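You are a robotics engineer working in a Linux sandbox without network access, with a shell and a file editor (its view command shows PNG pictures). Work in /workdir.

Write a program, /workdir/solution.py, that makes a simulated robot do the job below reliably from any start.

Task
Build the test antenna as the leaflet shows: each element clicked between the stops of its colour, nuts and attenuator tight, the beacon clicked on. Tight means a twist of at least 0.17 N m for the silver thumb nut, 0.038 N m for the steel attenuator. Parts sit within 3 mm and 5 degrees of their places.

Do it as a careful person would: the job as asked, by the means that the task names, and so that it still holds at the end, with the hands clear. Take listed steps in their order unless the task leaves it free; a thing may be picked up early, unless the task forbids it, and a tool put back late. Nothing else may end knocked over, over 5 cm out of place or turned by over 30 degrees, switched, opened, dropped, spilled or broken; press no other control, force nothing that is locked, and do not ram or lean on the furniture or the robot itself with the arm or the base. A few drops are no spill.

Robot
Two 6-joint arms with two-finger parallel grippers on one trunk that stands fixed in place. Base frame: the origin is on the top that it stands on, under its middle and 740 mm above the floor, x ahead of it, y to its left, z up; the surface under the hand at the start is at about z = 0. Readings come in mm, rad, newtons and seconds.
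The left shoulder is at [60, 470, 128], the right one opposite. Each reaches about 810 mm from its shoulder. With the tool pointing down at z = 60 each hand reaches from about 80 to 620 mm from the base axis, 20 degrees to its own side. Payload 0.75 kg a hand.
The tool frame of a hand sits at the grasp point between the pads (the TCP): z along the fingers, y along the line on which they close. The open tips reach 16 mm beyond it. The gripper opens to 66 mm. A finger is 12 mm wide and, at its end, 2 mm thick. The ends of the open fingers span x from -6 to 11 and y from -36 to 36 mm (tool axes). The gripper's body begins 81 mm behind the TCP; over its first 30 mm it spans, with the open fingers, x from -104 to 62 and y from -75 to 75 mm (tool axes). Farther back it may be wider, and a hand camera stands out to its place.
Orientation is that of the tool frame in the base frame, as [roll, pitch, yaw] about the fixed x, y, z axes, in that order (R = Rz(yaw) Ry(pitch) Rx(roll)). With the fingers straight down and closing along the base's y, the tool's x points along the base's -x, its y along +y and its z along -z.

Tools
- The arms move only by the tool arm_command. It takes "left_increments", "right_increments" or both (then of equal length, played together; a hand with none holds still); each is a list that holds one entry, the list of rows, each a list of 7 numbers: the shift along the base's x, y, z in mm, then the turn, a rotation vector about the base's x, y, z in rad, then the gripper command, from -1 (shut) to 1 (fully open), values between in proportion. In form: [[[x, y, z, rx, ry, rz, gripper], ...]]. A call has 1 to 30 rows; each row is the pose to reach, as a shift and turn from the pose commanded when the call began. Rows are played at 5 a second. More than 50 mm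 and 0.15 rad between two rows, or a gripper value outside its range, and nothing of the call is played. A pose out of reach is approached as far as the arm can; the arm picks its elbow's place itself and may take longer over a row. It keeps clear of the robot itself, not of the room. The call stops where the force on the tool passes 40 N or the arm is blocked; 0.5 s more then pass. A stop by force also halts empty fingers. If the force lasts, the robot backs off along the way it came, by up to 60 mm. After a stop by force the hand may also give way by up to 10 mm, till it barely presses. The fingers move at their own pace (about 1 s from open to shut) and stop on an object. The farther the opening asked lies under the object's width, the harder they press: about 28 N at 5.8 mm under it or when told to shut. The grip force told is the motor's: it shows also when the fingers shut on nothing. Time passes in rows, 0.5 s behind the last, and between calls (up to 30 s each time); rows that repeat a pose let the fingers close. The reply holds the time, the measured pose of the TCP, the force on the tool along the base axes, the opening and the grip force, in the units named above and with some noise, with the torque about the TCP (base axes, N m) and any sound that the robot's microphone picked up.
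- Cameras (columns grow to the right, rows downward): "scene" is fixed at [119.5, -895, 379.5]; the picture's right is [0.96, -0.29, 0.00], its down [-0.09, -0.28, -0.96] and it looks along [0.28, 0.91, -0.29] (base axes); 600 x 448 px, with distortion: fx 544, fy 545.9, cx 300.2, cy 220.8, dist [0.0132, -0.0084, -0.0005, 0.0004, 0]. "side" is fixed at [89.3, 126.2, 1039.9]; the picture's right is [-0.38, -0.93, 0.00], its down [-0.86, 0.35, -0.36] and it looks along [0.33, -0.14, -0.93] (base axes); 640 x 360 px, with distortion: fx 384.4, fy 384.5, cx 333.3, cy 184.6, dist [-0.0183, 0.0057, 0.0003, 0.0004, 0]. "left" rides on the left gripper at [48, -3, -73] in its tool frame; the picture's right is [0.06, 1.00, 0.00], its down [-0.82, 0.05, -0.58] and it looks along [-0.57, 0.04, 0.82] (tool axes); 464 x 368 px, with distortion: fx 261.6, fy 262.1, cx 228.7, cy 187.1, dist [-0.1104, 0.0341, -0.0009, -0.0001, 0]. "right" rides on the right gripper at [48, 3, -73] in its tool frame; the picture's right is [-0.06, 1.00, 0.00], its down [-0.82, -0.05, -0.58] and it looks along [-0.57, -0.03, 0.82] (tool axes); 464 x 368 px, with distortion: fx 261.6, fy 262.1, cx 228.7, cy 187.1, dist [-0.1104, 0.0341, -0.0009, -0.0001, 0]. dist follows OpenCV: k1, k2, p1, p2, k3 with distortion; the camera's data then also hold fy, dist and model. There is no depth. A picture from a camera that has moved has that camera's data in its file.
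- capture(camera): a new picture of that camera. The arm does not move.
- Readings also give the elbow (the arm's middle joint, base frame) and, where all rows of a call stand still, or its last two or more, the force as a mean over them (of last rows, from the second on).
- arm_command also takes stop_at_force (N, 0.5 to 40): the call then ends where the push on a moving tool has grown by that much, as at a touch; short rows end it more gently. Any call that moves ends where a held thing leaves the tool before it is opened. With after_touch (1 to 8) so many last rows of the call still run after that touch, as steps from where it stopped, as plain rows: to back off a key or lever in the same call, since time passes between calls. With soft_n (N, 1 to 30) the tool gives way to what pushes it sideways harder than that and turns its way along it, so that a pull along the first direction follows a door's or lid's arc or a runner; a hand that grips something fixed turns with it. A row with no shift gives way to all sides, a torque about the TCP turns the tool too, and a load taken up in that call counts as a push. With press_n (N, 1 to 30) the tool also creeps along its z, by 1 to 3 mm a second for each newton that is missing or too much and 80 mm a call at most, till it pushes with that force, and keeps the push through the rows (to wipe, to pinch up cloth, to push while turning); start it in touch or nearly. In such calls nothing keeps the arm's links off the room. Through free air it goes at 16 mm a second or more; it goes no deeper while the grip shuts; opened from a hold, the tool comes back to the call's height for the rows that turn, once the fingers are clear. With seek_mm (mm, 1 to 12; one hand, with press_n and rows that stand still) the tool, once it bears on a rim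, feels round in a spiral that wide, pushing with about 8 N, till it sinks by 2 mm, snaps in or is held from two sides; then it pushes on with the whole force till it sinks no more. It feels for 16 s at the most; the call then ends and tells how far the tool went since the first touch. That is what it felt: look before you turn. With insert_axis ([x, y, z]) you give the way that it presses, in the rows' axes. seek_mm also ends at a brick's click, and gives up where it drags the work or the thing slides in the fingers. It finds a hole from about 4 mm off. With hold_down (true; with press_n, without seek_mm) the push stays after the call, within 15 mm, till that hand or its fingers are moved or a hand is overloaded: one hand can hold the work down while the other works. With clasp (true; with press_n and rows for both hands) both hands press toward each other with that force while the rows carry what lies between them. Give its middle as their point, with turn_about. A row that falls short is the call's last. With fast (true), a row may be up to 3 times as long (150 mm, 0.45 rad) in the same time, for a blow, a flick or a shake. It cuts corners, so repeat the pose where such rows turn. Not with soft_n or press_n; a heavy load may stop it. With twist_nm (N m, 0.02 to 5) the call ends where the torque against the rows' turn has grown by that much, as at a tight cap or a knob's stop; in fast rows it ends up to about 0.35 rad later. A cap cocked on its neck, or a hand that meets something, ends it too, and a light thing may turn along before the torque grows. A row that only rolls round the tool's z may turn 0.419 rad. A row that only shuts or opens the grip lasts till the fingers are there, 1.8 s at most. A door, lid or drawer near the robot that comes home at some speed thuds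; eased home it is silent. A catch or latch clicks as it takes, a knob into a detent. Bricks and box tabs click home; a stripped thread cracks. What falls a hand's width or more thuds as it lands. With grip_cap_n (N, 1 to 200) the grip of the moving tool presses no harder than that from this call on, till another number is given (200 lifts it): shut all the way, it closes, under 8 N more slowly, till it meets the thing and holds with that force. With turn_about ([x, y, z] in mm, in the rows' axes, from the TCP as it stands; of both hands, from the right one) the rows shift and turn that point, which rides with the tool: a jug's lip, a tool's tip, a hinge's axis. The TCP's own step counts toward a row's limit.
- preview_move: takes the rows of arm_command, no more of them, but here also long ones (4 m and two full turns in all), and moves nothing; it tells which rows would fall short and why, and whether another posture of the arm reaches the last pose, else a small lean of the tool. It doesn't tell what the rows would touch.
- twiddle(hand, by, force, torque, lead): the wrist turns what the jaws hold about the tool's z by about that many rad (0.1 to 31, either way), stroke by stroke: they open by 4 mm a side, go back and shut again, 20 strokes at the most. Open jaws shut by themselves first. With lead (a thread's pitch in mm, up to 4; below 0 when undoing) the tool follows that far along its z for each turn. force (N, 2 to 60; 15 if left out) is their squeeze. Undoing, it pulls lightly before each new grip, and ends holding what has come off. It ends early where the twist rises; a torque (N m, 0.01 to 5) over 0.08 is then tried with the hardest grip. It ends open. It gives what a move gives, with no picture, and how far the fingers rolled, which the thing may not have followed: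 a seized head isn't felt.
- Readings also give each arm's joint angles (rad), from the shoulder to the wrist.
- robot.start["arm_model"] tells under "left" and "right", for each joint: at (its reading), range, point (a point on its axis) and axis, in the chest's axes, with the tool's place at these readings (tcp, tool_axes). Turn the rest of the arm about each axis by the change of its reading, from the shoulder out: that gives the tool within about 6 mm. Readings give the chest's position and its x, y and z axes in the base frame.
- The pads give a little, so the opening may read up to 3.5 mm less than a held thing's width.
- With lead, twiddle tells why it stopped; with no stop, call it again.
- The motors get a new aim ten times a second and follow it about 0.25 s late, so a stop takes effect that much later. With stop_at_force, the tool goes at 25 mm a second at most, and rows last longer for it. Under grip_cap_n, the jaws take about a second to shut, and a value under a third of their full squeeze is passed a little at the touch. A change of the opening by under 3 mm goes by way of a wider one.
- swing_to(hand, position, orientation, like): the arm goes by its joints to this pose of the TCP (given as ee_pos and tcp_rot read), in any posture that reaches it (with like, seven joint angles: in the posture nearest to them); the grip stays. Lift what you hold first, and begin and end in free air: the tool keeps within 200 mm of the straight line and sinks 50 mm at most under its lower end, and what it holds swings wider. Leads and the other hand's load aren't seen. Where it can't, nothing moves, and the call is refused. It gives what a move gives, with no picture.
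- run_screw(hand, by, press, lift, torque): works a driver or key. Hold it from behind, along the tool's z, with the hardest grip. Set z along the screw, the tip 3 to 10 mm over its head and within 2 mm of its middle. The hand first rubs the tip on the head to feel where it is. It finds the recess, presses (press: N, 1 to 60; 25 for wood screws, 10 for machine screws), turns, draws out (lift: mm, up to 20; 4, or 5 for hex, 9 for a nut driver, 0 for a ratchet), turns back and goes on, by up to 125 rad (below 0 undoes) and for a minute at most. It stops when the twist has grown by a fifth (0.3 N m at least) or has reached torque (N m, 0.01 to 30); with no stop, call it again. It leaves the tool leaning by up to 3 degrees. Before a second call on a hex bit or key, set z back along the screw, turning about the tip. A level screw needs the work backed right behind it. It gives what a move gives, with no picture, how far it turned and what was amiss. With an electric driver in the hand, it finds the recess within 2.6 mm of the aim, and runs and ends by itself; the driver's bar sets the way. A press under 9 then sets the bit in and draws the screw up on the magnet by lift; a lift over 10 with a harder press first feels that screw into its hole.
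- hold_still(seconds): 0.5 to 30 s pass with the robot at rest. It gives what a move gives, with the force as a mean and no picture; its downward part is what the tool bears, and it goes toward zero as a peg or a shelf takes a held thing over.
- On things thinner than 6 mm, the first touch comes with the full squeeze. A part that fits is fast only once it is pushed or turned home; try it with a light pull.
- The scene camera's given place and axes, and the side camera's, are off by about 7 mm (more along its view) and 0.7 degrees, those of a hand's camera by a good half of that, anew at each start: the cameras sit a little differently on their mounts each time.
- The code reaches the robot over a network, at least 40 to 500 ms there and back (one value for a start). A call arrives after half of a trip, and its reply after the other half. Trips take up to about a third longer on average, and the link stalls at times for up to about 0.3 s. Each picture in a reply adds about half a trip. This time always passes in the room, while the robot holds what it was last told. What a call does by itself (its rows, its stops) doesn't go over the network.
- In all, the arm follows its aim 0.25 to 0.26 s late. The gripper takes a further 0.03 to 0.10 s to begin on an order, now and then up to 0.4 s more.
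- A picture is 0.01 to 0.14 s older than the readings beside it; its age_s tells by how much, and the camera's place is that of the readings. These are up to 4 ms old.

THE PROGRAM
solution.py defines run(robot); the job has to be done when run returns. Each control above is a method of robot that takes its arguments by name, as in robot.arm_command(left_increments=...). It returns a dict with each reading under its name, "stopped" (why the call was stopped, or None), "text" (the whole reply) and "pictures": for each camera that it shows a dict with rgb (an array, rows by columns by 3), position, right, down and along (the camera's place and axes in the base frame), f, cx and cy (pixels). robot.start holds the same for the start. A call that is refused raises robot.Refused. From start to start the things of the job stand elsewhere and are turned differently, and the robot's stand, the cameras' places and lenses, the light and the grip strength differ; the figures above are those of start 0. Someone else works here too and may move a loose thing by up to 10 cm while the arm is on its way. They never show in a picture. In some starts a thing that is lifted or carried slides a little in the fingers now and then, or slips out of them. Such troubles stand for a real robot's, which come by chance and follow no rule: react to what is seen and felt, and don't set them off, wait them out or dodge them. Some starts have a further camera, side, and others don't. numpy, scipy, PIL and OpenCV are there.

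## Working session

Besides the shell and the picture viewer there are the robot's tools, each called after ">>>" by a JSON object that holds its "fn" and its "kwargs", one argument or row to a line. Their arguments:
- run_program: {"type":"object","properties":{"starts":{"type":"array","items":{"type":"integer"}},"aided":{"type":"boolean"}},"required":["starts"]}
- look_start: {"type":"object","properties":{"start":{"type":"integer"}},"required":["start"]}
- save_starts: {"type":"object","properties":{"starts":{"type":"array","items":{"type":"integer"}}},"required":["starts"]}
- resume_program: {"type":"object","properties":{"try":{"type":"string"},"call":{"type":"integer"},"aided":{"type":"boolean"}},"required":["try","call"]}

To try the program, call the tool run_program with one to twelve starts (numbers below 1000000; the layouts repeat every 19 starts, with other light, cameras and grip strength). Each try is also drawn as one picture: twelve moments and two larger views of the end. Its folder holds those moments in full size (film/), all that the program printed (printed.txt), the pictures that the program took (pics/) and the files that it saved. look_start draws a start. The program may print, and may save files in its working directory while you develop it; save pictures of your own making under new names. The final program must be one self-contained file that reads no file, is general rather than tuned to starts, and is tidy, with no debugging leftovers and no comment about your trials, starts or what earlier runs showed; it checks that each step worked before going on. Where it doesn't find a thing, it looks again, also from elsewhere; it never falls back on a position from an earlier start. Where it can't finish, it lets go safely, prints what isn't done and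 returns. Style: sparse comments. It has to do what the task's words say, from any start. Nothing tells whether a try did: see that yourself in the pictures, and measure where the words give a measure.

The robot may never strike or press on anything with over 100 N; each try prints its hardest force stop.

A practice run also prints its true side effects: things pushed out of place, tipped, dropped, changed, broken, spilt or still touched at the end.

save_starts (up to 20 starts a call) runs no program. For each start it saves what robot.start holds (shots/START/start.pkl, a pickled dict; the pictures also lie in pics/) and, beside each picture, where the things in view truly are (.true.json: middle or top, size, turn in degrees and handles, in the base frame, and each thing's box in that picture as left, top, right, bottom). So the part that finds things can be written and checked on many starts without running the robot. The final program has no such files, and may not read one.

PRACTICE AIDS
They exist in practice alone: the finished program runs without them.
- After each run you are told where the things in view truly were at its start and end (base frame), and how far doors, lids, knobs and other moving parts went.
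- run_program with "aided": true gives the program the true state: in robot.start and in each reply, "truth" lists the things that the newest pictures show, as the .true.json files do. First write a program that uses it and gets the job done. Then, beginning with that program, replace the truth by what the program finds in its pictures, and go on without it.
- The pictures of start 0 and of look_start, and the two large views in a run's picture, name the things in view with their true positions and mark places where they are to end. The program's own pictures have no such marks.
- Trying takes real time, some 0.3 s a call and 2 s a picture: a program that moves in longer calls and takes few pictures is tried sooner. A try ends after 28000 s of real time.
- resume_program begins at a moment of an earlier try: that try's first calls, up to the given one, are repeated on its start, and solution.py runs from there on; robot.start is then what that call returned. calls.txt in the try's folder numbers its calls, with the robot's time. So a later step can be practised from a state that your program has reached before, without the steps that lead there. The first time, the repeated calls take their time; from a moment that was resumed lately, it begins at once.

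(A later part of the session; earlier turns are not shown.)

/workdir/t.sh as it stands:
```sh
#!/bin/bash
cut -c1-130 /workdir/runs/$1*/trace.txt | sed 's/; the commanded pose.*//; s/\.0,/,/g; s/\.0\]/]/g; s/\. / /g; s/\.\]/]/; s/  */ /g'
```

```bash
cd /workdir && ls && wc -l src/* && cat src/80_job.py
```

```text
P.json
armfit.py
armfit2.py
ba.py
band.py
bd.sh
bf.sh
bx.sh
bx2.sh
bx3.sh
cal0.py
cams0.pkl
cams1.pkl
chk.py
dev.py
dev0.py
ed.py
ex
exbase.py
fing.py
fit0.py
idn.py
idn2.py
kin0.py
lg.py
mock.py
models.py
mont.py
ortho0.py
pics
plot.py
runs
shots
showlog.py
sl.py
solution.py
src
src_042
start0
t.sh
t1.py
t10.py
t2.py
t3.py
t4.py
t5.py
t6.py
t7.py
t8.py
t9.py
tab.py
tab2.py
tq.py
tq2.py
tq3.py
tq4.py
tq5.py
v
v_att.png
v_end.png
   99 src/10_geom.py
  118 src/20_shape.py
  105 src/25_kit.py
  141 src/30_view.py
  365 src/40_arm.py
  245 src/45_find.py
   70 src/47_parts.py
  192 src/50_scene.py
  127 src/60_plan.py
  270 src/70_skills.py
  171 src/80_job.py
    6 src/90_run.py
 1909 total
# ---------------------------------------------------------------- the job


PATIENCE = 12


class Job:
    def __init__(self, robot):
        self.scene = Scene(robot)
        self.parts, self.planner, self.worker = self.scene.parts, Planner(self.scene), Worker(self.scene)
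        self.suspects = []

    def search(self, views, region, kinds):
        return Search(views, np.clip(region, *REGION), self.scene.solids(self.scene.arms[0])[1:-1]).find(kinds)

    def lost(self):
        return [part for part in self.parts if part.T is None]

    def survey(self, region, distance, views=()):
        """Looks a region over for the parts whose places aren't known, and closer at what is in doubt."""
        scene = self.scene
        new = scene.scan(scene.spots(np.clip(region, *REGION)), distance, views)
        for arm in scene.arms * bool(views):
            arm.calibrate([view for view in new if view.arm is arm], (6, 4, 3))
        views = [*views, *new]
        for view in views:
            view.arm.pose_view(view)
        for part in scene.loose():
            if np.all(np.clip(part.middle()[:2], *region) == part.middle()[:2]):
                near = nearest_views(views, part.shape, part.T)
                if near and refine(near, part.kind, part.T)[0] < DOUBTFUL:
                    part.lose()
        found = self.search(views, region, [part.kind for part in self.lost()])
        for kind, score, T in sorted(found, key=lambda thing: -thing[1]):
            shape = SHAPES[kind]
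            if kind == "boom":
                score, T = refine(scene.scan(at(T, box(range(-180, 181, 60), 8, (15,))), 220, most=4), kind, T)
            elif score < 0.72 or T[2, 2] < 0.999:
                middle = at(T, shape.middle)
                close = scene.scan(middle + box(18, 18, (0, 14)), 170, most=3) + nearest_views(views, shape, T)
                _, score, T = (self.search(close, middle[:2] + [[-28], [28]], [kind]) + [(kind, 0, T)])[0]
            note("found %s %.2f" % (kind, score), T)
            if score > 0.5:
                next(part for part in self.lost() if part.kind == kind).T = T

    def look_in_place(self, part):
        goal, shape = part.goal(), part.shape
        views = self.scene.scan(at(goal, shape.middle) + box(16, 16, (5, part.lead + 10)), 170, most=3)
        for height in np.arange(0, (part.lead + 3) * bool(views), 3):
            start = shifted(goal, height * EZ)
            T, _, score = fit(views, shape, start, spread(2, 3), (8, 4, 3))
            yield score * np.sqrt(complexion(views, shape, T)), T

    def seek(self, part):
        if part.last_seen is not None and norm((part.last_seen - part.goal()[:3, 3])[:2]) < 30:
            score, T = max(self.look_in_place(part), key=lambda option: option[0], default=(0, None))
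            note("in place %.2f" % score, T)
            part.T = T if score > 0.5 else None
        if part.T is None and part.last_seen is not None:
            self.survey(part.last_seen[:2] + [[-125], [125]], 220)
        for distance in (280, 220):
            if part.T is None:
                self.survey(REGION, distance)
        if part.T is None:
            raise Trouble(f"the {part.name} is nowhere to be seen")

    def carry(self, part, route):
        note("carry %s %s" % (part.kind, route.mounts), route)
        self.worker.take(part, route.pick)
        (self.worker.mount if route.mounts else self.worker.set_down)(route.place)

    def move_aside(self, part):
        route = self.planner.relay(part, list(self.planner.picks(part)))
        if route.pick:
            self.carry(part, route)
        return bool(route.pick)

    def hemmed_in(self, part):
        """Whether the antenna will be in the way of taking a part up when its turn comes."""
        if part.mounted or part.T is None or np.any(abs(part.middle()[:2] - [BASE_X, 0]) > [110, 260]):
            return False
        now, then = [cheapest(itertools.islice(self.planner.picks(part, more), 12), NO_STANCE).cost
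                     for more in ([], self.planner.antenna(part))]
        return then > now + 2

    def advance(self, part):
        """Takes one step toward having a part mounted."""
        if part.T is None:
            return self.seek(part)
        place = cheapest(self.planner.mounts(part), None) if part.started() else NO_STANCE
        if place.arm:
            return self.worker.finish(part, place)
        if part.kind == "boom":
            for other in filter(self.hemmed_in, self.parts[self.parts.index(part) + 1:]):
                self.move_aside(other)
        route = self.planner.route(part, self.planner.picks(part))
        if route.pick:
            return self.carry(part, route)
        loose = [other for other in self.scene.loose() if other is not part]
        for other in sorted(loose, key=lambda p: apart(p.shape, p.T, part.shape, part.T)):
            if apart(other.shape, other.T, part.shape, part.T) < FAR and self.move_aside(other):
                return None
        part.lose()
        raise Trouble(f"no hand can take the {part.name}")

    def recover(self):
        """Sets down what a hand still holds, and draws the hand back."""
        for arm in self.scene.arms:
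            part = arm.held
            if part and arm.gap > 6:
                with reporting():
                    self.scene.rise(arm)
                    part.T = arm.tool() @ arm.hold
                    route = self.planner.relay(part, [Stance(0, arm, arm.grasp, None, None)])
                    if route.place:
                        self.worker.set_down(route.place)
            if arm.held:
                self.worker.release(arm, arm.grasp.width + 12)
                part.lose()
            elif not arm.opening:
                arm.grip(max(arm.gap + 10, 30))
            if not arm.parked:
                self.scene.rise(arm)

    def mind_pops(self):
        """While fewer clicks hold than parts are clicked on, takes one near the pop as loose, to be pressed home again."""
        arms = self.scene.arms
        clicked = [part for part in self.parts if part.mounted and part.bearer and part.kind not in SCREWS]
        for arm in arms:
            while arm.pops:
                tip = at(arm.tool(arm.pops.pop()), TIP)
                self.suspects[:0] = sorted(clicked, key=lambda part: norm((part.middle() - tip)[:2]) // 10)[:3]
        missing = len(clicked) - sum(arm.clicks for arm in arms)
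        if missing > 0 and self.suspects:
            self.suspects.pop(0).mounted = False
        else:
            arms[0].clicks += max(missing, 0)
            self.suspects = []

    def undone(self):
        return [part for part in self.parts if not part.mounted]

    def begin(self):
        """Finds the bench and the parts. Of two like parts, the one further left is for the left stud."""
        self.survey(REGION, 280, self.scene.calibrate())
        if self.lost():
            self.survey(REGION, 230)
        for a, b in zip(self.parts, self.parts[1:]):
            if a.kind == b.kind and b.T is not None and a.T is not None and a.T[1, 3] < b.T[1, 3]:
                a.T, b.T = b.T, a.T

    def build(self):
        self.begin()
        steps = dict.fromkeys(self.parts, 0)
        while self.undone() and max(steps.values()) < PATIENCE:
            part = self.undone()[0]
            steps[part] += 1
            try:
                self.advance(part)
            except Trouble as trouble:
                print("Trouble:", trouble)
                with reporting():
                    self.recover()
            self.mind_pops()

    def leave(self):
        for arm in self.scene.arms:
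            if not arm.parked:
                self.scene.park(arm)
```

```bash
cd /workdir && cat src/70_skills.py
```

```text
# ---------------------------------------------------------------- handling parts

# Per screwed part: the turn (rad) that runs it home, the fingertips' height and grip for that, and the final twist.
Thread = namedtuple("Thread", "pitch turn height grip twist")
THREADS = {"nut": Thread(1.0, 38.5, 4.5, 5, 0.22), "attenuator": Thread(0.5, 24.1, 16.5, 1, 0.085)}
FULL_GRIP = 200


def rooted(T, mm, deg, about):
    """A pose's covariance in its own axes, given along the bench's axes and about a point."""
    return spread(np.array(mm), np.array(deg), inv(T) @ pose(about))


class Worker:
    def __init__(self, scene):
        self.scene = scene

    def sight(self, arm, part, mm):
        """Checks with the hand's camera that a loose part is where it was, and corrects its pose."""
        view, tilted = self.scene.look(arm, part), part.T[2, 2] < 0.999
        deg = (0.3 + tilted, 0.3 + tilted, 0.1 + mm * (tilted or part.kind not in ROUND))
        cov = rooted(part.T, (mm, mm, 0.3 + part.started()), deg, part.middle())
        T, _, score = fit([view], part.shape, part.T, cov, (3 * mm + 3, 5, 3))
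        score *= np.sqrt(complexion([view], part.shape, T))
        note("sight", view, part.shape, T, part.T, score)
        if score < 0.45 or norm(at(T, part.shape.middle) - part.middle()) > 3 * mm:
            part.lose()
            raise Trouble(f"the {part.name} is no longer where it was")
        part.T = T

    def inspect_hold(self, arm):
        """Measures how the part sits in the fingers, where it may have slid."""
        view, shape = self.scene.look(arm), arm.held.shape
        T0, pads = view.tool @ arm.hold, inv(arm.hold) @ pose(TIP - 5 * EZ)
        T, _, score = fit([view], shape, T0, spread(np.array([1.5, 0.6, 0.7]), np.array([1, 2, 0.6]), pads), (8, 4, 3))
        for slide, swing in itertools.product((0, 3, 6), (0, -10, 10)):
            start = shifted(turned(T0, rot(view.tool[:3, 1] * swing * DEG), at(T0, pads[:3, 3])), -slide * EZ)
            slid, _, other = fit([view], shape, T0, spread(np.array([2, 0.6, 4]), np.array([1, 8, 0.6]), pads), (9, 4, 3), start)
            if other - 0.1 > score:
                T, score = slid, other - 0.1
        note("hold", view, shape, T, T0, score)
        if score < 0.35:
            raise Trouble(f"the {arm.held.name} doesn't sit right in the fingers")
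        arm.hold = inv(view.tool) @ T
        view.screens.append((shape, T))
        return view

    def seize(self, part, stand, tool):
        arm, grasp = stand.arm, stand.grasp
        arm.line(backed(tool, 2), pace=6)
        arm.settle(backed(tool, 0.7), mm=(0.8, 0.8, 1.3), deg=(1.5, 1.5, 1.5))
        if norm(at(arm.tool(), TIP) - at(tool, TIP)) > 4.5:
            part.lose()
            raise Trouble(f"something is in the way of the fingers at the {part.name}")
        self.shut(arm, part, grasp, FULL_GRIP)
        note("grip", arm, tool)
        miss = at(inv(arm.tool()) @ tool, TIP) - TIP
        arm.held, arm.grasp, arm.hold = part, grasp, shifted(inv(grasp.tool), miss * [0.7, 0, 1])

    def shut(self, arm, part, grasp, force):
        arm.grip(0, grip_cap_n=force)
        if not -4.5 < arm.gap - grasp.width < 1.5:
            part.lose()
            raise Trouble(f"the fingers didn't shut on the {part.name} as they should")

    def take(self, part, pick):
        arm, relative = pick.arm, inv(part.T) @ pick.tool
        self.scene.fly(arm, backed(pick.tool, STANDOFF), pick.opening)
        self.sight(arm, part, 3)
        arm.line(backed(part.T @ relative, 16))
        self.sight(arm, part, 1.5)
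        self.seize(part, pick, part.T @ relative)
        arm.line(shifted(part.T @ relative, LIFT * EZ), pace=7)

    def release(self, arm, opening):
        arm.held.T = arm.tool() @ arm.hold
        arm.held = None
        arm.grip(opening)

    def set_down(self, place):
        arm = place.arm
        part, goal = arm.held, place.tool @ inv(place.grasp.tool)
        self.scene.fly(arm, shifted(place.tool, LIFT * EZ))
        self.inspect_hold(arm)
        tool = goal @ inv(arm.hold)
        arm.line(shifted(tool, 5 * EZ), pace=7)
        arm.line(shifted(tool, -0.5 * EZ), pace=3, touching=True)
        note("down", arm, tool)
        self.release(arm, place.opening)
        arm.line(backed(tool, STANDOFF), pace=10)
        part.T = goal
        self.sight(arm, part, 3)

    def aim(self, arm, goal):
        """The tool pose that seats the held part, from one picture of the part and of its place."""
        part, view = arm.held, self.inspect_hold(arm)
        if part.bearer:
            shape, T0, cov = part.bearer.shape, part.bearer.T, ((1, 1, 0.4), 0.1)
        elif part.kind == "boom":
            shape, T0, cov = BENCH, HERE, (1, 0.3)
        else:
            shape, T0, cov = STUD, pose((*part.seat[:2, 3], STUD_TOP)), ((0.8, 0.8, 0.3), 0.01)
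        view.screens = [solid for solid in view.screens if solid[0] not in (shape, BENCH)]
        T, _, score = fit([view], shape, T0, rooted(T0, *cov, goal[:3, 3] + part.lead * EZ), (6, 3, 3))
        note("aim", view, shape, T, T0, score)
        if score < 0.35 and part.bearer:
            part.bearer.lose()
            raise Trouble(f"the {part.bearer.name} is not in its place")
        return (T @ inv(T0) if score > 0.35 else HERE) @ goal @ inv(arm.hold)

    def lower(self, arm, seat, height, pace=3.0):
        """Lowers the tool to a height over its seat. Gives how far above that it stays."""
        arm.line(shifted(seat, height * EZ), pace=pace, touching=True)
        note("lower %.0f" % height, arm, seat)
        return (arm.tool() - seat)[2, 3] - height

    def stir(self, arm, seat, height, radius):
        """Feels for the way in, round a small circle, pressing lightly."""
        swing = radius / STUD_Y * (arm.held.kind == "boom")
        circle = [turned(shifted(seat, [radius * np.cos(a), radius * np.sin(a), height]),
                         rot(swing * np.sin(2.5 * a) * EZ), seat[:3, 3]) for a in np.arange(10) * np.pi / 4]
        arm.play([arm.joints(T) for T in circle + [shifted(seat, height * EZ)]], touching=True)
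        note("stir %.0f" % height, arm, seat)
        return (arm.tool() - seat)[2, 3] - height

    def slide_on(self, arm, seat, above):
        first = min(arm.held.lead - 7, above - 2)
        for height in np.linspace(first, -0.5, int(first / 18) + 2):
            short = self.lower(arm, seat, height, 3 if height == first else 6)
            if short > 3 and all(self.stir(arm, seat, height + max(short - 4, 0), r) > 3 for r in (1.5, 2.5)):
                return False
        return (arm.tool() - seat)[2, 3] < 3

    def click_on(self, arm, seat, above):
        self.lower(arm, seat, min(above, 2))
        for press in (4, 7, 10, 14, 18):
            arm.bear(press)
            note("bear %d" % press, arm, seat)
            short = (arm.tool() - seat)[2, 3]
            if "snap" not in arm.heard and arm.held.kind in ELEMENTS and press > 4 and short > 2.5:
                short = self.stir(arm, seat, 0, 1.5)
            if "snap" in arm.heard or short > 6:
                break
        return "snap" in arm.heard or arm.held.was_home and short < 3

    def start_on(self, arm, seat, above):
        thread = THREADS[arm.held.kind]
        arm.held.slack, rest = thread.turn, thread.pitch * thread.turn / (2 * np.pi)
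        self.lower(arm, seat, min(rest + 1.5, above), 2)
        for press in (4, 5, 7):
            if arm.bear(press) < 0.3:
                break
        note("bear %d" % press, arm, seat)
        return (arm.tool() - seat)[2, 3] < rest + 2.8

    def regrip(self, place, part, roll, pad):
        """Takes a light hold of a part on its thread, with the hand rolled so and the part that far in on the pads."""
        arm, thread = place.arm, THREADS[part.kind]
        height = part.goal()[2, 3] + thread.pitch * max(part.slack, 0) / (2 * np.pi) + thread.height + TIP[2]
        q = arm.joints(pose((*part.T[:2, 3], height), DOWN))
        if arm.tool()[2, 3] < height - 8:
            arm.line(shifted(arm.tool(q + ROLL * (arm.q - q)), -2 * EZ), pace=5)
        arm.roll(roll, opening=place.grasp.width + 10)
        tool = arm.tool(q + ROLL * (roll - q[5])) @ pose(-pad * EX)
        arm.settle(tool, 14 * EZ, mm=(0.6, 0.35, 2) if part.bearer else (0.6, 0.6, 1.2), deg=(1, 1, 5), tries=10)
        note("centred", arm, tool)
        self.shut(arm, part, place.grasp, thread.grip)

    def turn(self, arm, part, by, pace, press, **options):
        start = arm.q[5]
        stop = "pop" not in arm.heard and arm.roll(start - arm.side * by, pace, press, touching=True, **options)
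        part.slack -= abs(arm.q[5] - start)
        note("turn %.1f %s" % (part.slack, bool(stop)), arm, pose((*part.T[:2, 3], part.goal()[2, 3] + 16), DOWN))
        if "pop" in arm.heard:
            raise Trouble("an element came loose")
        return stop

    def run_down(self, place, part, roll):
        """One light stroke. Tells whether resistance stopped it."""
        arm = place.arm
        self.regrip(place, part, roll, 0)
        pace, press = (0.13, 1.5) if part.bearer else (0.41, 0)
        stop = self.turn(arm, part, min(WOUND + arm.side * roll, part.slack - 1), pace, press, twist_nm=0.11)
        arm.grip(place.grasp.width + 10)
        return bool(stop) and SLIPPED not in stop

    def tighten(self, place, part, roll):
        """One hard stroke in small steps, until two readings in a row, or a very high one, show the twist."""
        arm, twist, proof = place.arm, THREADS[part.kind].twist, 0
        self.regrip(place, part, roll + 0.2 * arm.side, 1.2)
        arm.bear(4, grip_cap_n=FULL_GRIP)
        while proof < 2 * twist and (proof or arm.side * (roll - arm.q[5]) < 1):
            if self.turn(arm, part, 0.15, 0.055, 4):
                raise Trouble(f"the fingers lost the {part.name}")
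            proof = proof + arm.twist if arm.twist > twist else 0
        arm.grip(place.grasp.width + 10)
        return proof > 0

    def screw_home(self, place, part):
        """The dipole's clip lets go along the boom, so on what it bears the fingers shut only across the boom."""
        arm, side = place.arm, place.arm.side
        across = arm.joints(pose(part.T[:3, 3], DOWN))[5] % np.pi - np.pi / 2
        wound = across + side * np.pi * (abs(across + side * np.pi) < WOUND) if part.bearer else side * WOUND
        for _ in range(30):
            if (part.slack < 1.5 or self.run_down(place, part, wound)) and self.tighten(place, part, across):
                return arm.roll(arm.joints(place.tool)[5], opening=place.opening)
        part.lose()
        raise Trouble(f"the {part.name} doesn't get tight")

    def draw_back(self, place, part):
        arm, clear = place.arm, place.arm.tool()
        clear[2, 3] = place.tool[2, 3] + part.lead + 4
        arm.play(arm.straight(arm.tool(), clear, 10) + arm.straight(clear, hover(part, place.tool), 10))

    def fasten(self, place, seat):
        """Slides, clicks or screws the held part home and draws back; if it doesn't go, with the part."""
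        arm, part, arm.heard = place.arm, place.arm.held, ""
        how = self.start_on if part.kind in SCREWS else self.click_on if part.bearer else self.slide_on
        if not how(arm, seat, (arm.tool() - seat)[2, 3]):
            return self.draw_back(place, part)
        self.release(arm, place.opening)
        return self.conclude(place, part)

    def conclude(self, place, part):
        if part.kind in SCREWS:
            self.screw_home(place, part)
        part.T, part.mounted, part.was_home = part.goal(), True, True
        self.draw_back(place, part)
        self.confirm([self.scene.look(place.arm, part)], part)

    def mount(self, place):
        arm = place.arm
        part, goal = arm.held, place.tool @ inv(place.grasp.tool)
        self.scene.fly(arm, hover(part, place.tool))
        for _ in range(4):
            seat = self.aim(arm, goal)
            arm.line(shifted(seat, (part.lead + 5) * EZ), pace=7)
            arm.settle(shifted(seat, (part.lead + 3.5) * EZ), arm.hold[:3, 3], (0.5, 0.5, 2),
                       (0.3, 1, 0.15) if part.kind == "boom" else (1, 1, 1))
            note("over", arm, seat)
            self.fasten(place, seat)
            if part.mounted:
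                return
        raise Trouble(f"the {part.name} doesn't go on")

    def finish(self, part, place):
        """Takes hold of a part that already sits on its place, and fastens it."""
        arm = place.arm
        self.scene.fly(arm, hover(part, place.tool), place.opening)
        self.sight(arm, part, 1.5)
        tool = shifted(place.tool, (part.T - part.goal())[:3, 3])
        drop = (place.tool - tool)[2, 3] * EZ
        arm.line(shifted(tool, drop + (part.lead + 5) * EZ), pace=10)
        if part.kind in SCREWS:
            arm.line(tool, pace=6)
            arm.heard = ""
            return self.conclude(place, part)
        self.seize(part, place, tool)
        self.fasten(place, shifted(arm.tool(), drop))
        return part.mounted or self.mount(place)

    def confirm(self, views, part):
        goal = part.goal()
        T, _, score = fit(views, part.shape, goal, rooted(goal, (1, 1, 1), (1, 1, 1), goal[:3, 3]), (9, 5, 3))
        note("confirm", views[0], part.shape, T, goal, score)
        if score < 0.4:
            part.lose()
            raise Trouble(f"the {part.name} is not in its place")
```

```bash
cd /workdir && cat src/60_plan.py src/90_run.py
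```

```text
# ---------------------------------------------------------------- planning grasps

STANDOFF, LIFT, STEEPEST = 36.0, 20.0, 56 * DEG
WOUND = 2.8
ASKEW = [rz(yaw) @ rx(roll) for yaw in (-22, 0, 22) for roll in (-12, 0, 12) if yaw or roll]
Stance = namedtuple("Stance", "cost arm grasp tool opening")
Route = namedtuple("Route", "cost pick place mounts")
NO_STANCE, NO_ROUTE = Stance(np.inf, *[None] * 4), Route(np.inf, None, None, False)


def cheapest(options, default):
    return min(options, key=lambda option: option.cost, default=default)


def backed(T, mm):
    return T @ pose(-mm * EZ)


def hover(part, T):
    """From a tool pose that seats a part: where the camera sees both the part and its place."""
    return shifted(T, (part.lead + 14) * EZ - 20 * (part.kind != "boom") * unit(T[:3, 0] * [1, 1, 0]))


def stance(arm, part, grasp, T, solids, mounting=False):
    """The best way for an arm to have a part at T in this grasp."""
    def strain(way):
        q = np.array([arm.joints(X) for X in way])
        margin = np.minimum(q - arm.lowest, HIGHEST - q).min(0)
        crosswise = 4 * abs(way[0][0, 1]) * (mounting and part.bearer is not None)
        return 3 * np.exp(-margin / 0.07).sum() + 3 * (1 + way[0][2, 2]) + crosswise if margin.min() > 0.01 else np.inf

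    tools = [X for X in (twin @ grasp.tool for twin in part.twins(T)) if -X[2, 2] > np.cos(STEEPEST)]
    ways = [[X, shifted(X, (part.lead + 4) * EZ), hover(part, X)] if mounting else
            [X, backed(X, 15), backed(X, STANDOFF), shifted(X, LIFT * EZ)] for X in tools if arm.reaches(X)]
    best = NO_STANCE
    for cost, way in sorted(((strain(way), way) for way in ways), key=lambda option: option[0]):
        for spare, risk in ((18, 0), (12, 0.4), (7, 1.5)):
            crowding = 0
            for X, weight in zip([shifted(way[0], 5 * EZ)] + way, [5, 0.5, 5, 5, 5]):
                if cost + risk + crowding > best.cost - 0.7 or cost + crowding == np.inf:
                    break
                free = gaps(hand(X, grasp.width + spare), solids)
                crowding = max(crowding, weight * np.exp(-free / 3).sum() if free.min() > 1.2 else np.inf)
            else:
                best = cheapest([best, Stance(cost + risk + crowding, arm, grasp, way[0], grasp.width + spare)], None)
    return best


class Planner:
    def __init__(self, scene):
        self.scene = scene

    def antenna(self, part):
        """What will stand on the base by the time that a part is due."""
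        earlier = self.scene.parts[:self.scene.parts.index(part)]
        return [(other.shape, other.goal()) for other in earlier if not other.mounted]

    def picks(self, part, more=()):
        """Ways to take a part up. Where none is roomy, the fingers may also come askew and swivel it as they shut."""
        solids, least = {arm: self.scene.solids(arm, part) + list(more) for arm in self.scene.arms}, np.inf
        if min(room([(part.shape, shifted(part.T, LIFT * EZ))], others) for others in solids.values()) < 0:
            return
        for grasp, arm in itertools.product(part.grasps, solids):
            pick = stance(arm, part, grasp, part.T, solids[arm])
            least = min(least, pick.cost + grasp.risk)
            if pick.arm:
                yield pick._replace(cost=pick.cost + grasp.risk)
        for grasp, arm, R in itertools.product(part.grasps * bool(least > 9), solids, ASKEW):
            askew = grasp._replace(tool=grasp.tool @ turned(HERE, R, TIP), width=grasp.width + 2)
            pick = stance(arm, part, askew, part.T, solids[arm] + [(part.shape, part.T)])
            if pick.arm:
                yield pick._replace(cost=pick.cost + grasp.risk, grasp=grasp)

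    def mount(self, arm, part, grasp):
        if not grasp.mounts:
            return NO_STANCE
        place = stance(arm, part, grasp, part.goal(), self.scene.solids(arm, part) + self.antenna(part), True)
        return place._replace(cost=place.cost + (grasp.pitch / 22) ** 2)

    def mounts(self, part):
        return [cheapest((self.mount(arm, part, grasp) for grasp in part.grasps), None) for arm in self.scene.arms]

    def free_places(self, part, attitude):
        scene = self.scene
        solids = scene.solids(scene.arms[0], part)[1:-1] + self.antenna(part)
        for x, y, yaw in scene.rng.uniform([120, -290, 0], [480, 290, 360], (1500, 3)):
            R = rz(yaw) @ attitude
            T = rested(part.shape, pose([x, y, 0] - R @ part.shape.middle, R))
            ground = floor(at(T, part.shape.hull)[:, None] + box(8, 8, (0,)))
            if np.ptp(ground) < 1 and apart(part.shape, shifted(T, 9 * EZ), BENCH, HERE) > 8:
                if room([(part.shape, T)], solids) > 16:
                    yield T

    def relay(self, part, picks):
        """A place to set the part down: upright and ready for the arm that can mount it, or else nearer to that."""
        scene, best = self.scene, NO_ROUTE
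        now = {arm: scene.solids(arm, part) for arm in scene.arms}
        mounts = self.mounts(part)
        for attitude in [ry(0), ry(90)] + [ry(180)] * bool(part.T[2, 2] < -0.3) + [part.T[:3, :3]]:
            turns = [Stance(8, arm, grasp, None, None) for arm in scene.arms for grasp in part.grasps
                     if grasp.pitch == (45 if attitude[2, 2] > -0.3 else 135)]
            twins = part.twins(pose(R=attitude))
            apt = [pick for pick in sorted(picks, key=lambda option: option.cost)
                   if any(-(twin @ pick.grasp.tool)[2, 2] > np.cos(STEEPEST) for twin in twins)]
            for T in itertools.islice(self.free_places(part, attitude), (40 if part.kind in ROUND else 150) * bool(apt)):
                onward = min([25] + [s.cost + stance(s.arm, part, s.grasp, T, now[s.arm] + self.antenna(part)).cost
                                     for s in (mounts if T[2, 2] > 0.7 else turns) if s.arm])
                onward += 3 + norm((T - part.T)[:2, 3]) / 400
                for pick in apt[:8]:
                    if pick.cost + onward < best.cost:
                        place = stance(pick.arm, part, pick.grasp, T, now[pick.arm])
                        best = cheapest([best, Route(pick.cost + place.cost + onward, pick, place, False)], None)
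            if best.pick:
                break
        return best

    def route(self, part, picks):
        best, tried = NO_ROUTE, []
        for pick in picks:
            place = self.mount(pick.arm, part, pick.grasp)
            best = cheapest([best, Route(pick.cost + place.cost, pick, place, True)], None)
            if best.cost < min(6, (pick.grasp.pitch / 18) ** 2):
                return best
            tried.append(pick)
        return cheapest([best, self.relay(part, tried)], None)


def run(robot):
    job = Job(robot)
    for stage in (job.build, job.leave):
        with reporting():
            stage()
    print("Not done: " + ", ".join(part.name for part in job.undone()) if job.undone() else "The antenna is built.")
```

```bash
cd /workdir && ./t.sh 046_start284 | tail -70 | cut -c1-220; ls runs/046_start284 | tail -40
```

```text
 674 centred 0.4,0.2,1.7 F 3,6,3 M0.04 q-0.55 g 23.4 
 677 turn 14.1 False -0,0.9,12.6 F 1,2,2 M-0.02 q2.79 g 13.5 
 686 centred -0.2,0,0.8 F -6,-10,-4 M0.02 q-0.56 g 23.2 
 HEARD 688 pop
 688 turn 11.4 False -0.1,0.2,6.3 F 6,9,6 M-0.02 q2.15 g 13.5 pop
Trouble: an element came loose
 693 sight 0.74 0.1,-1.2,1.1 r 0.2,-0.2,-1.4
 696 grip 0.1,0.2,2.0 F 2,2,0 M0.00 q-2.12 g 20.8 pop
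 697 lower 1 0,-0,1.2 F -2,-3,0 M-0.01 q-2.12 g 20.8 
 698 bear 4 0.2,-0.3,-0.4 F 5,9,15 M0.01 q-2.12 g 20.8 snap
 701 confirm 0.79 0.1,-1,0.1 r 0.4,-0.4,-1.0
 703 sight 0.67 -0,0.3,-0.7 r -0,0.3,-0.0
 707 centred -0.4,0.1,1.6 F 2,4,3 M-0.02 q-0.55 g 23.8 
 710 turn 8.0 False 0.3,0.5,10.8 F 7,11,7 M-0.01 q2.80 g 13.2 
 722 centred -0.1,-0.3,0.8 F 3,5,3 M0.02 q-0.55 g 23.2 
 725 turn 4.7 False 0.1,0.2,8.6 F 7,12,13 M-0.02 q2.79 g 13.7 
 730 centred 0.1,0.2,-0.1 F -5,-8,-5 M-0.01 q-0.55 g 23.7 
 733 turn 1.3 False 0.1,-0.4,1.9 F -10,-15,0 M-0.03 q2.79 g 13.8 
 739 centred -0.6,-0.4,-1.6 F -4,-6,-4 M0.03 q-0.75 g 23.7 
 HEARD 740 pop
 741 turn 1.3 False 0.5,-0.1,11.7 F -3,-4,6 M-0.02 q-0.75 g 12.5 pop
Trouble: an element came loose
 745 sight 0.75 0.1,-1.1,0.9 r 0,-0.3,-0.3
 748 grip -0.1,-0.1,1.4 F -1,-0,-0 M0.01 q-2.11 g 21.1 pop
 749 lower 1 0,-0,1.0 F -1,-1,-0 M-0.02 q-2.11 g 21.1 
 750 bear 4 0.5,0.1,0.6 F -5,-8,5 M0.05 q-2.11 g 21.1 snap
 753 confirm 0.82 0.4,-1.1,0.2 r 0.4,-0.4,-0.7
 755 sight 0.66 0.2,0.1,-0.0 r -0,0.3,0.0
 759 centred -0.4,0.1,1.0 F -5,-7,-4 M0.04 q-0.75 g 23.9 
 762 turn 1.2 False -0,1,18.6 F -1,-3,7 M-0.07 q-0.60 g 12.3 
 763 turn 1.0 False 0.2,0.9,18.4 F -1,-1,5 M-0.03 q-0.45 g 12.5 
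 764 turn 0.9 False 0.3,1,18.1 F -3,-7,1 M-0.13 q-0.31 g 12.4 
 765 turn 0.8 False 0.4,1.2,17.7 F -2,-5,2 M-0.14 q-0.17 g 12.2 
 769 confirm 0.79 0.4,-0.6,0.6 r -0.1,0.5,-0.0
769 t1548 carry beacon True right p12 c1.2/0.9 o18 [446 -45 28] [366 102 166.]
 772 sight 0.01 -0.2,1.7,-0.0 r 0,0,0.0
Trouble: the beacon is no longer where it was
 785 found beacon 0.82 [427 24 17] T84
785 t1588 carry beacon False right p110 c6.5/1.1 o20 [423 47 17] [156 -76 8.]
 787 sight 0.63 -0.7,-0.2,-0.1 r -2.4,0.4,-0.4
 789 sight 0.50 -0.4,1,0.3 r 0.8,0.7,0.6
 791 grip 1,0.2,1.5 F -6,-4,0 M0.00 q-1.47 g 20.3 
 795 hold 0.69 -0,-0.1,0.1 r 0,5.1,0.0
 797 down 0.2,0.9,-0.5 F 1,-1,8 M-0.01 q-2.23 g 20.4 
 800 sight 0.63 2.3,0.9,0.3 r 0.2,-1,0.4
800 t1637 carry beacon True right p35 c3.9/3.5 o18 [160 -75 9] [367 102 168.]
 803 sight 0.43 1.9,-0.4,-0.0 r -0.4,-1.2,-2.3
Trouble: the beacon is no longer where it was
 816 found beacon 0.73 [181 -79 11] T90
816 t1692 carry beacon True right p35 c3.7/3.5 o18 [160 -74 10] [367 102 168.]
 818 sight 0.60 3.2,-1.1,0.1 r 0.2,0.5,0.6
 820 sight 0.19 -0.9,1,-0.7 r -0,-0.2,0.3
Trouble: the beacon is no longer where it was
 832 found beacon 0.80 [183 -79 11] T91
832 t1746 carry beacon True right p35 c4.2/3.5 o18 [161 -74 9] [367 102 168.]
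 835 sight 0.54 7.9,-3,0.0 r -0.2,-0.6,-3.2
 837 sight 0.18 -1.6,0.4,-0.0 r 0.1,1.1,2.4
Trouble: the beacon is no longer where it was
 850 found beacon 0.79 [181 -79 12] T88
850 t1799 carry beacon True right p35 c3.2/3.5 o18 [159 -75 11] [367 102 168.]
 852 sight 0.53 -1.2,0.2,-0.5 r -0.2,-1.4,0.0
 854 sight 0.29 -0,0.9,-0.6 r 0,0.1,0.6
Trouble: the beacon is no longer where it was
 867 found beacon 0.70 [182 -80 9] T84
867 t1850 carry beacon True right p35 c3.1/3.5 o18 [161 -74 10] [367 102 168.]
 871 sight 0.58 1.2,-0.9,0.2 r -0.9,-4.5,2.9
 873 sight 0.18 -0.4,0.2,0.0 r -0.7,-4,-0.3
Trouble: the beacon is no longer where it was
Not done: beacon
END real 2891 calls 875 t1890 cpu 289
d0581_sight.jpg
d0583_sight.jpg
d0588_aim.jpg
d0588_hold.jpg
d0598_confirm.jpg
d0601_sight.jpg
d0603_sight.jpg
d0608_aim.jpg
d0608_hold.jpg
d0634_sight.jpg
d0646_confirm.jpg
d0648_sight.jpg
d0693_sight.jpg
d0701_confirm.jpg
d0703_sight.jpg
d0745_sight.jpg
d0753_confirm.jpg
d0755_sight.jpg
d0769_confirm.jpg
d0772_sight.jpg
d0787_sight.jpg
d0789_sight.jpg
d0795_hold.jpg
d0800_sight.jpg
d0803_sight.jpg
d0818_sight.jpg
d0820_sight.jpg
d0835_sight.jpg
d0837_sight.jpg
d0852_sight.jpg
d0854_sight.jpg
d0871_sight.jpg
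d0873_sight.jpg
film
film.png
log.pkl
pics
printed.txt
solution.py
trace.txt
```

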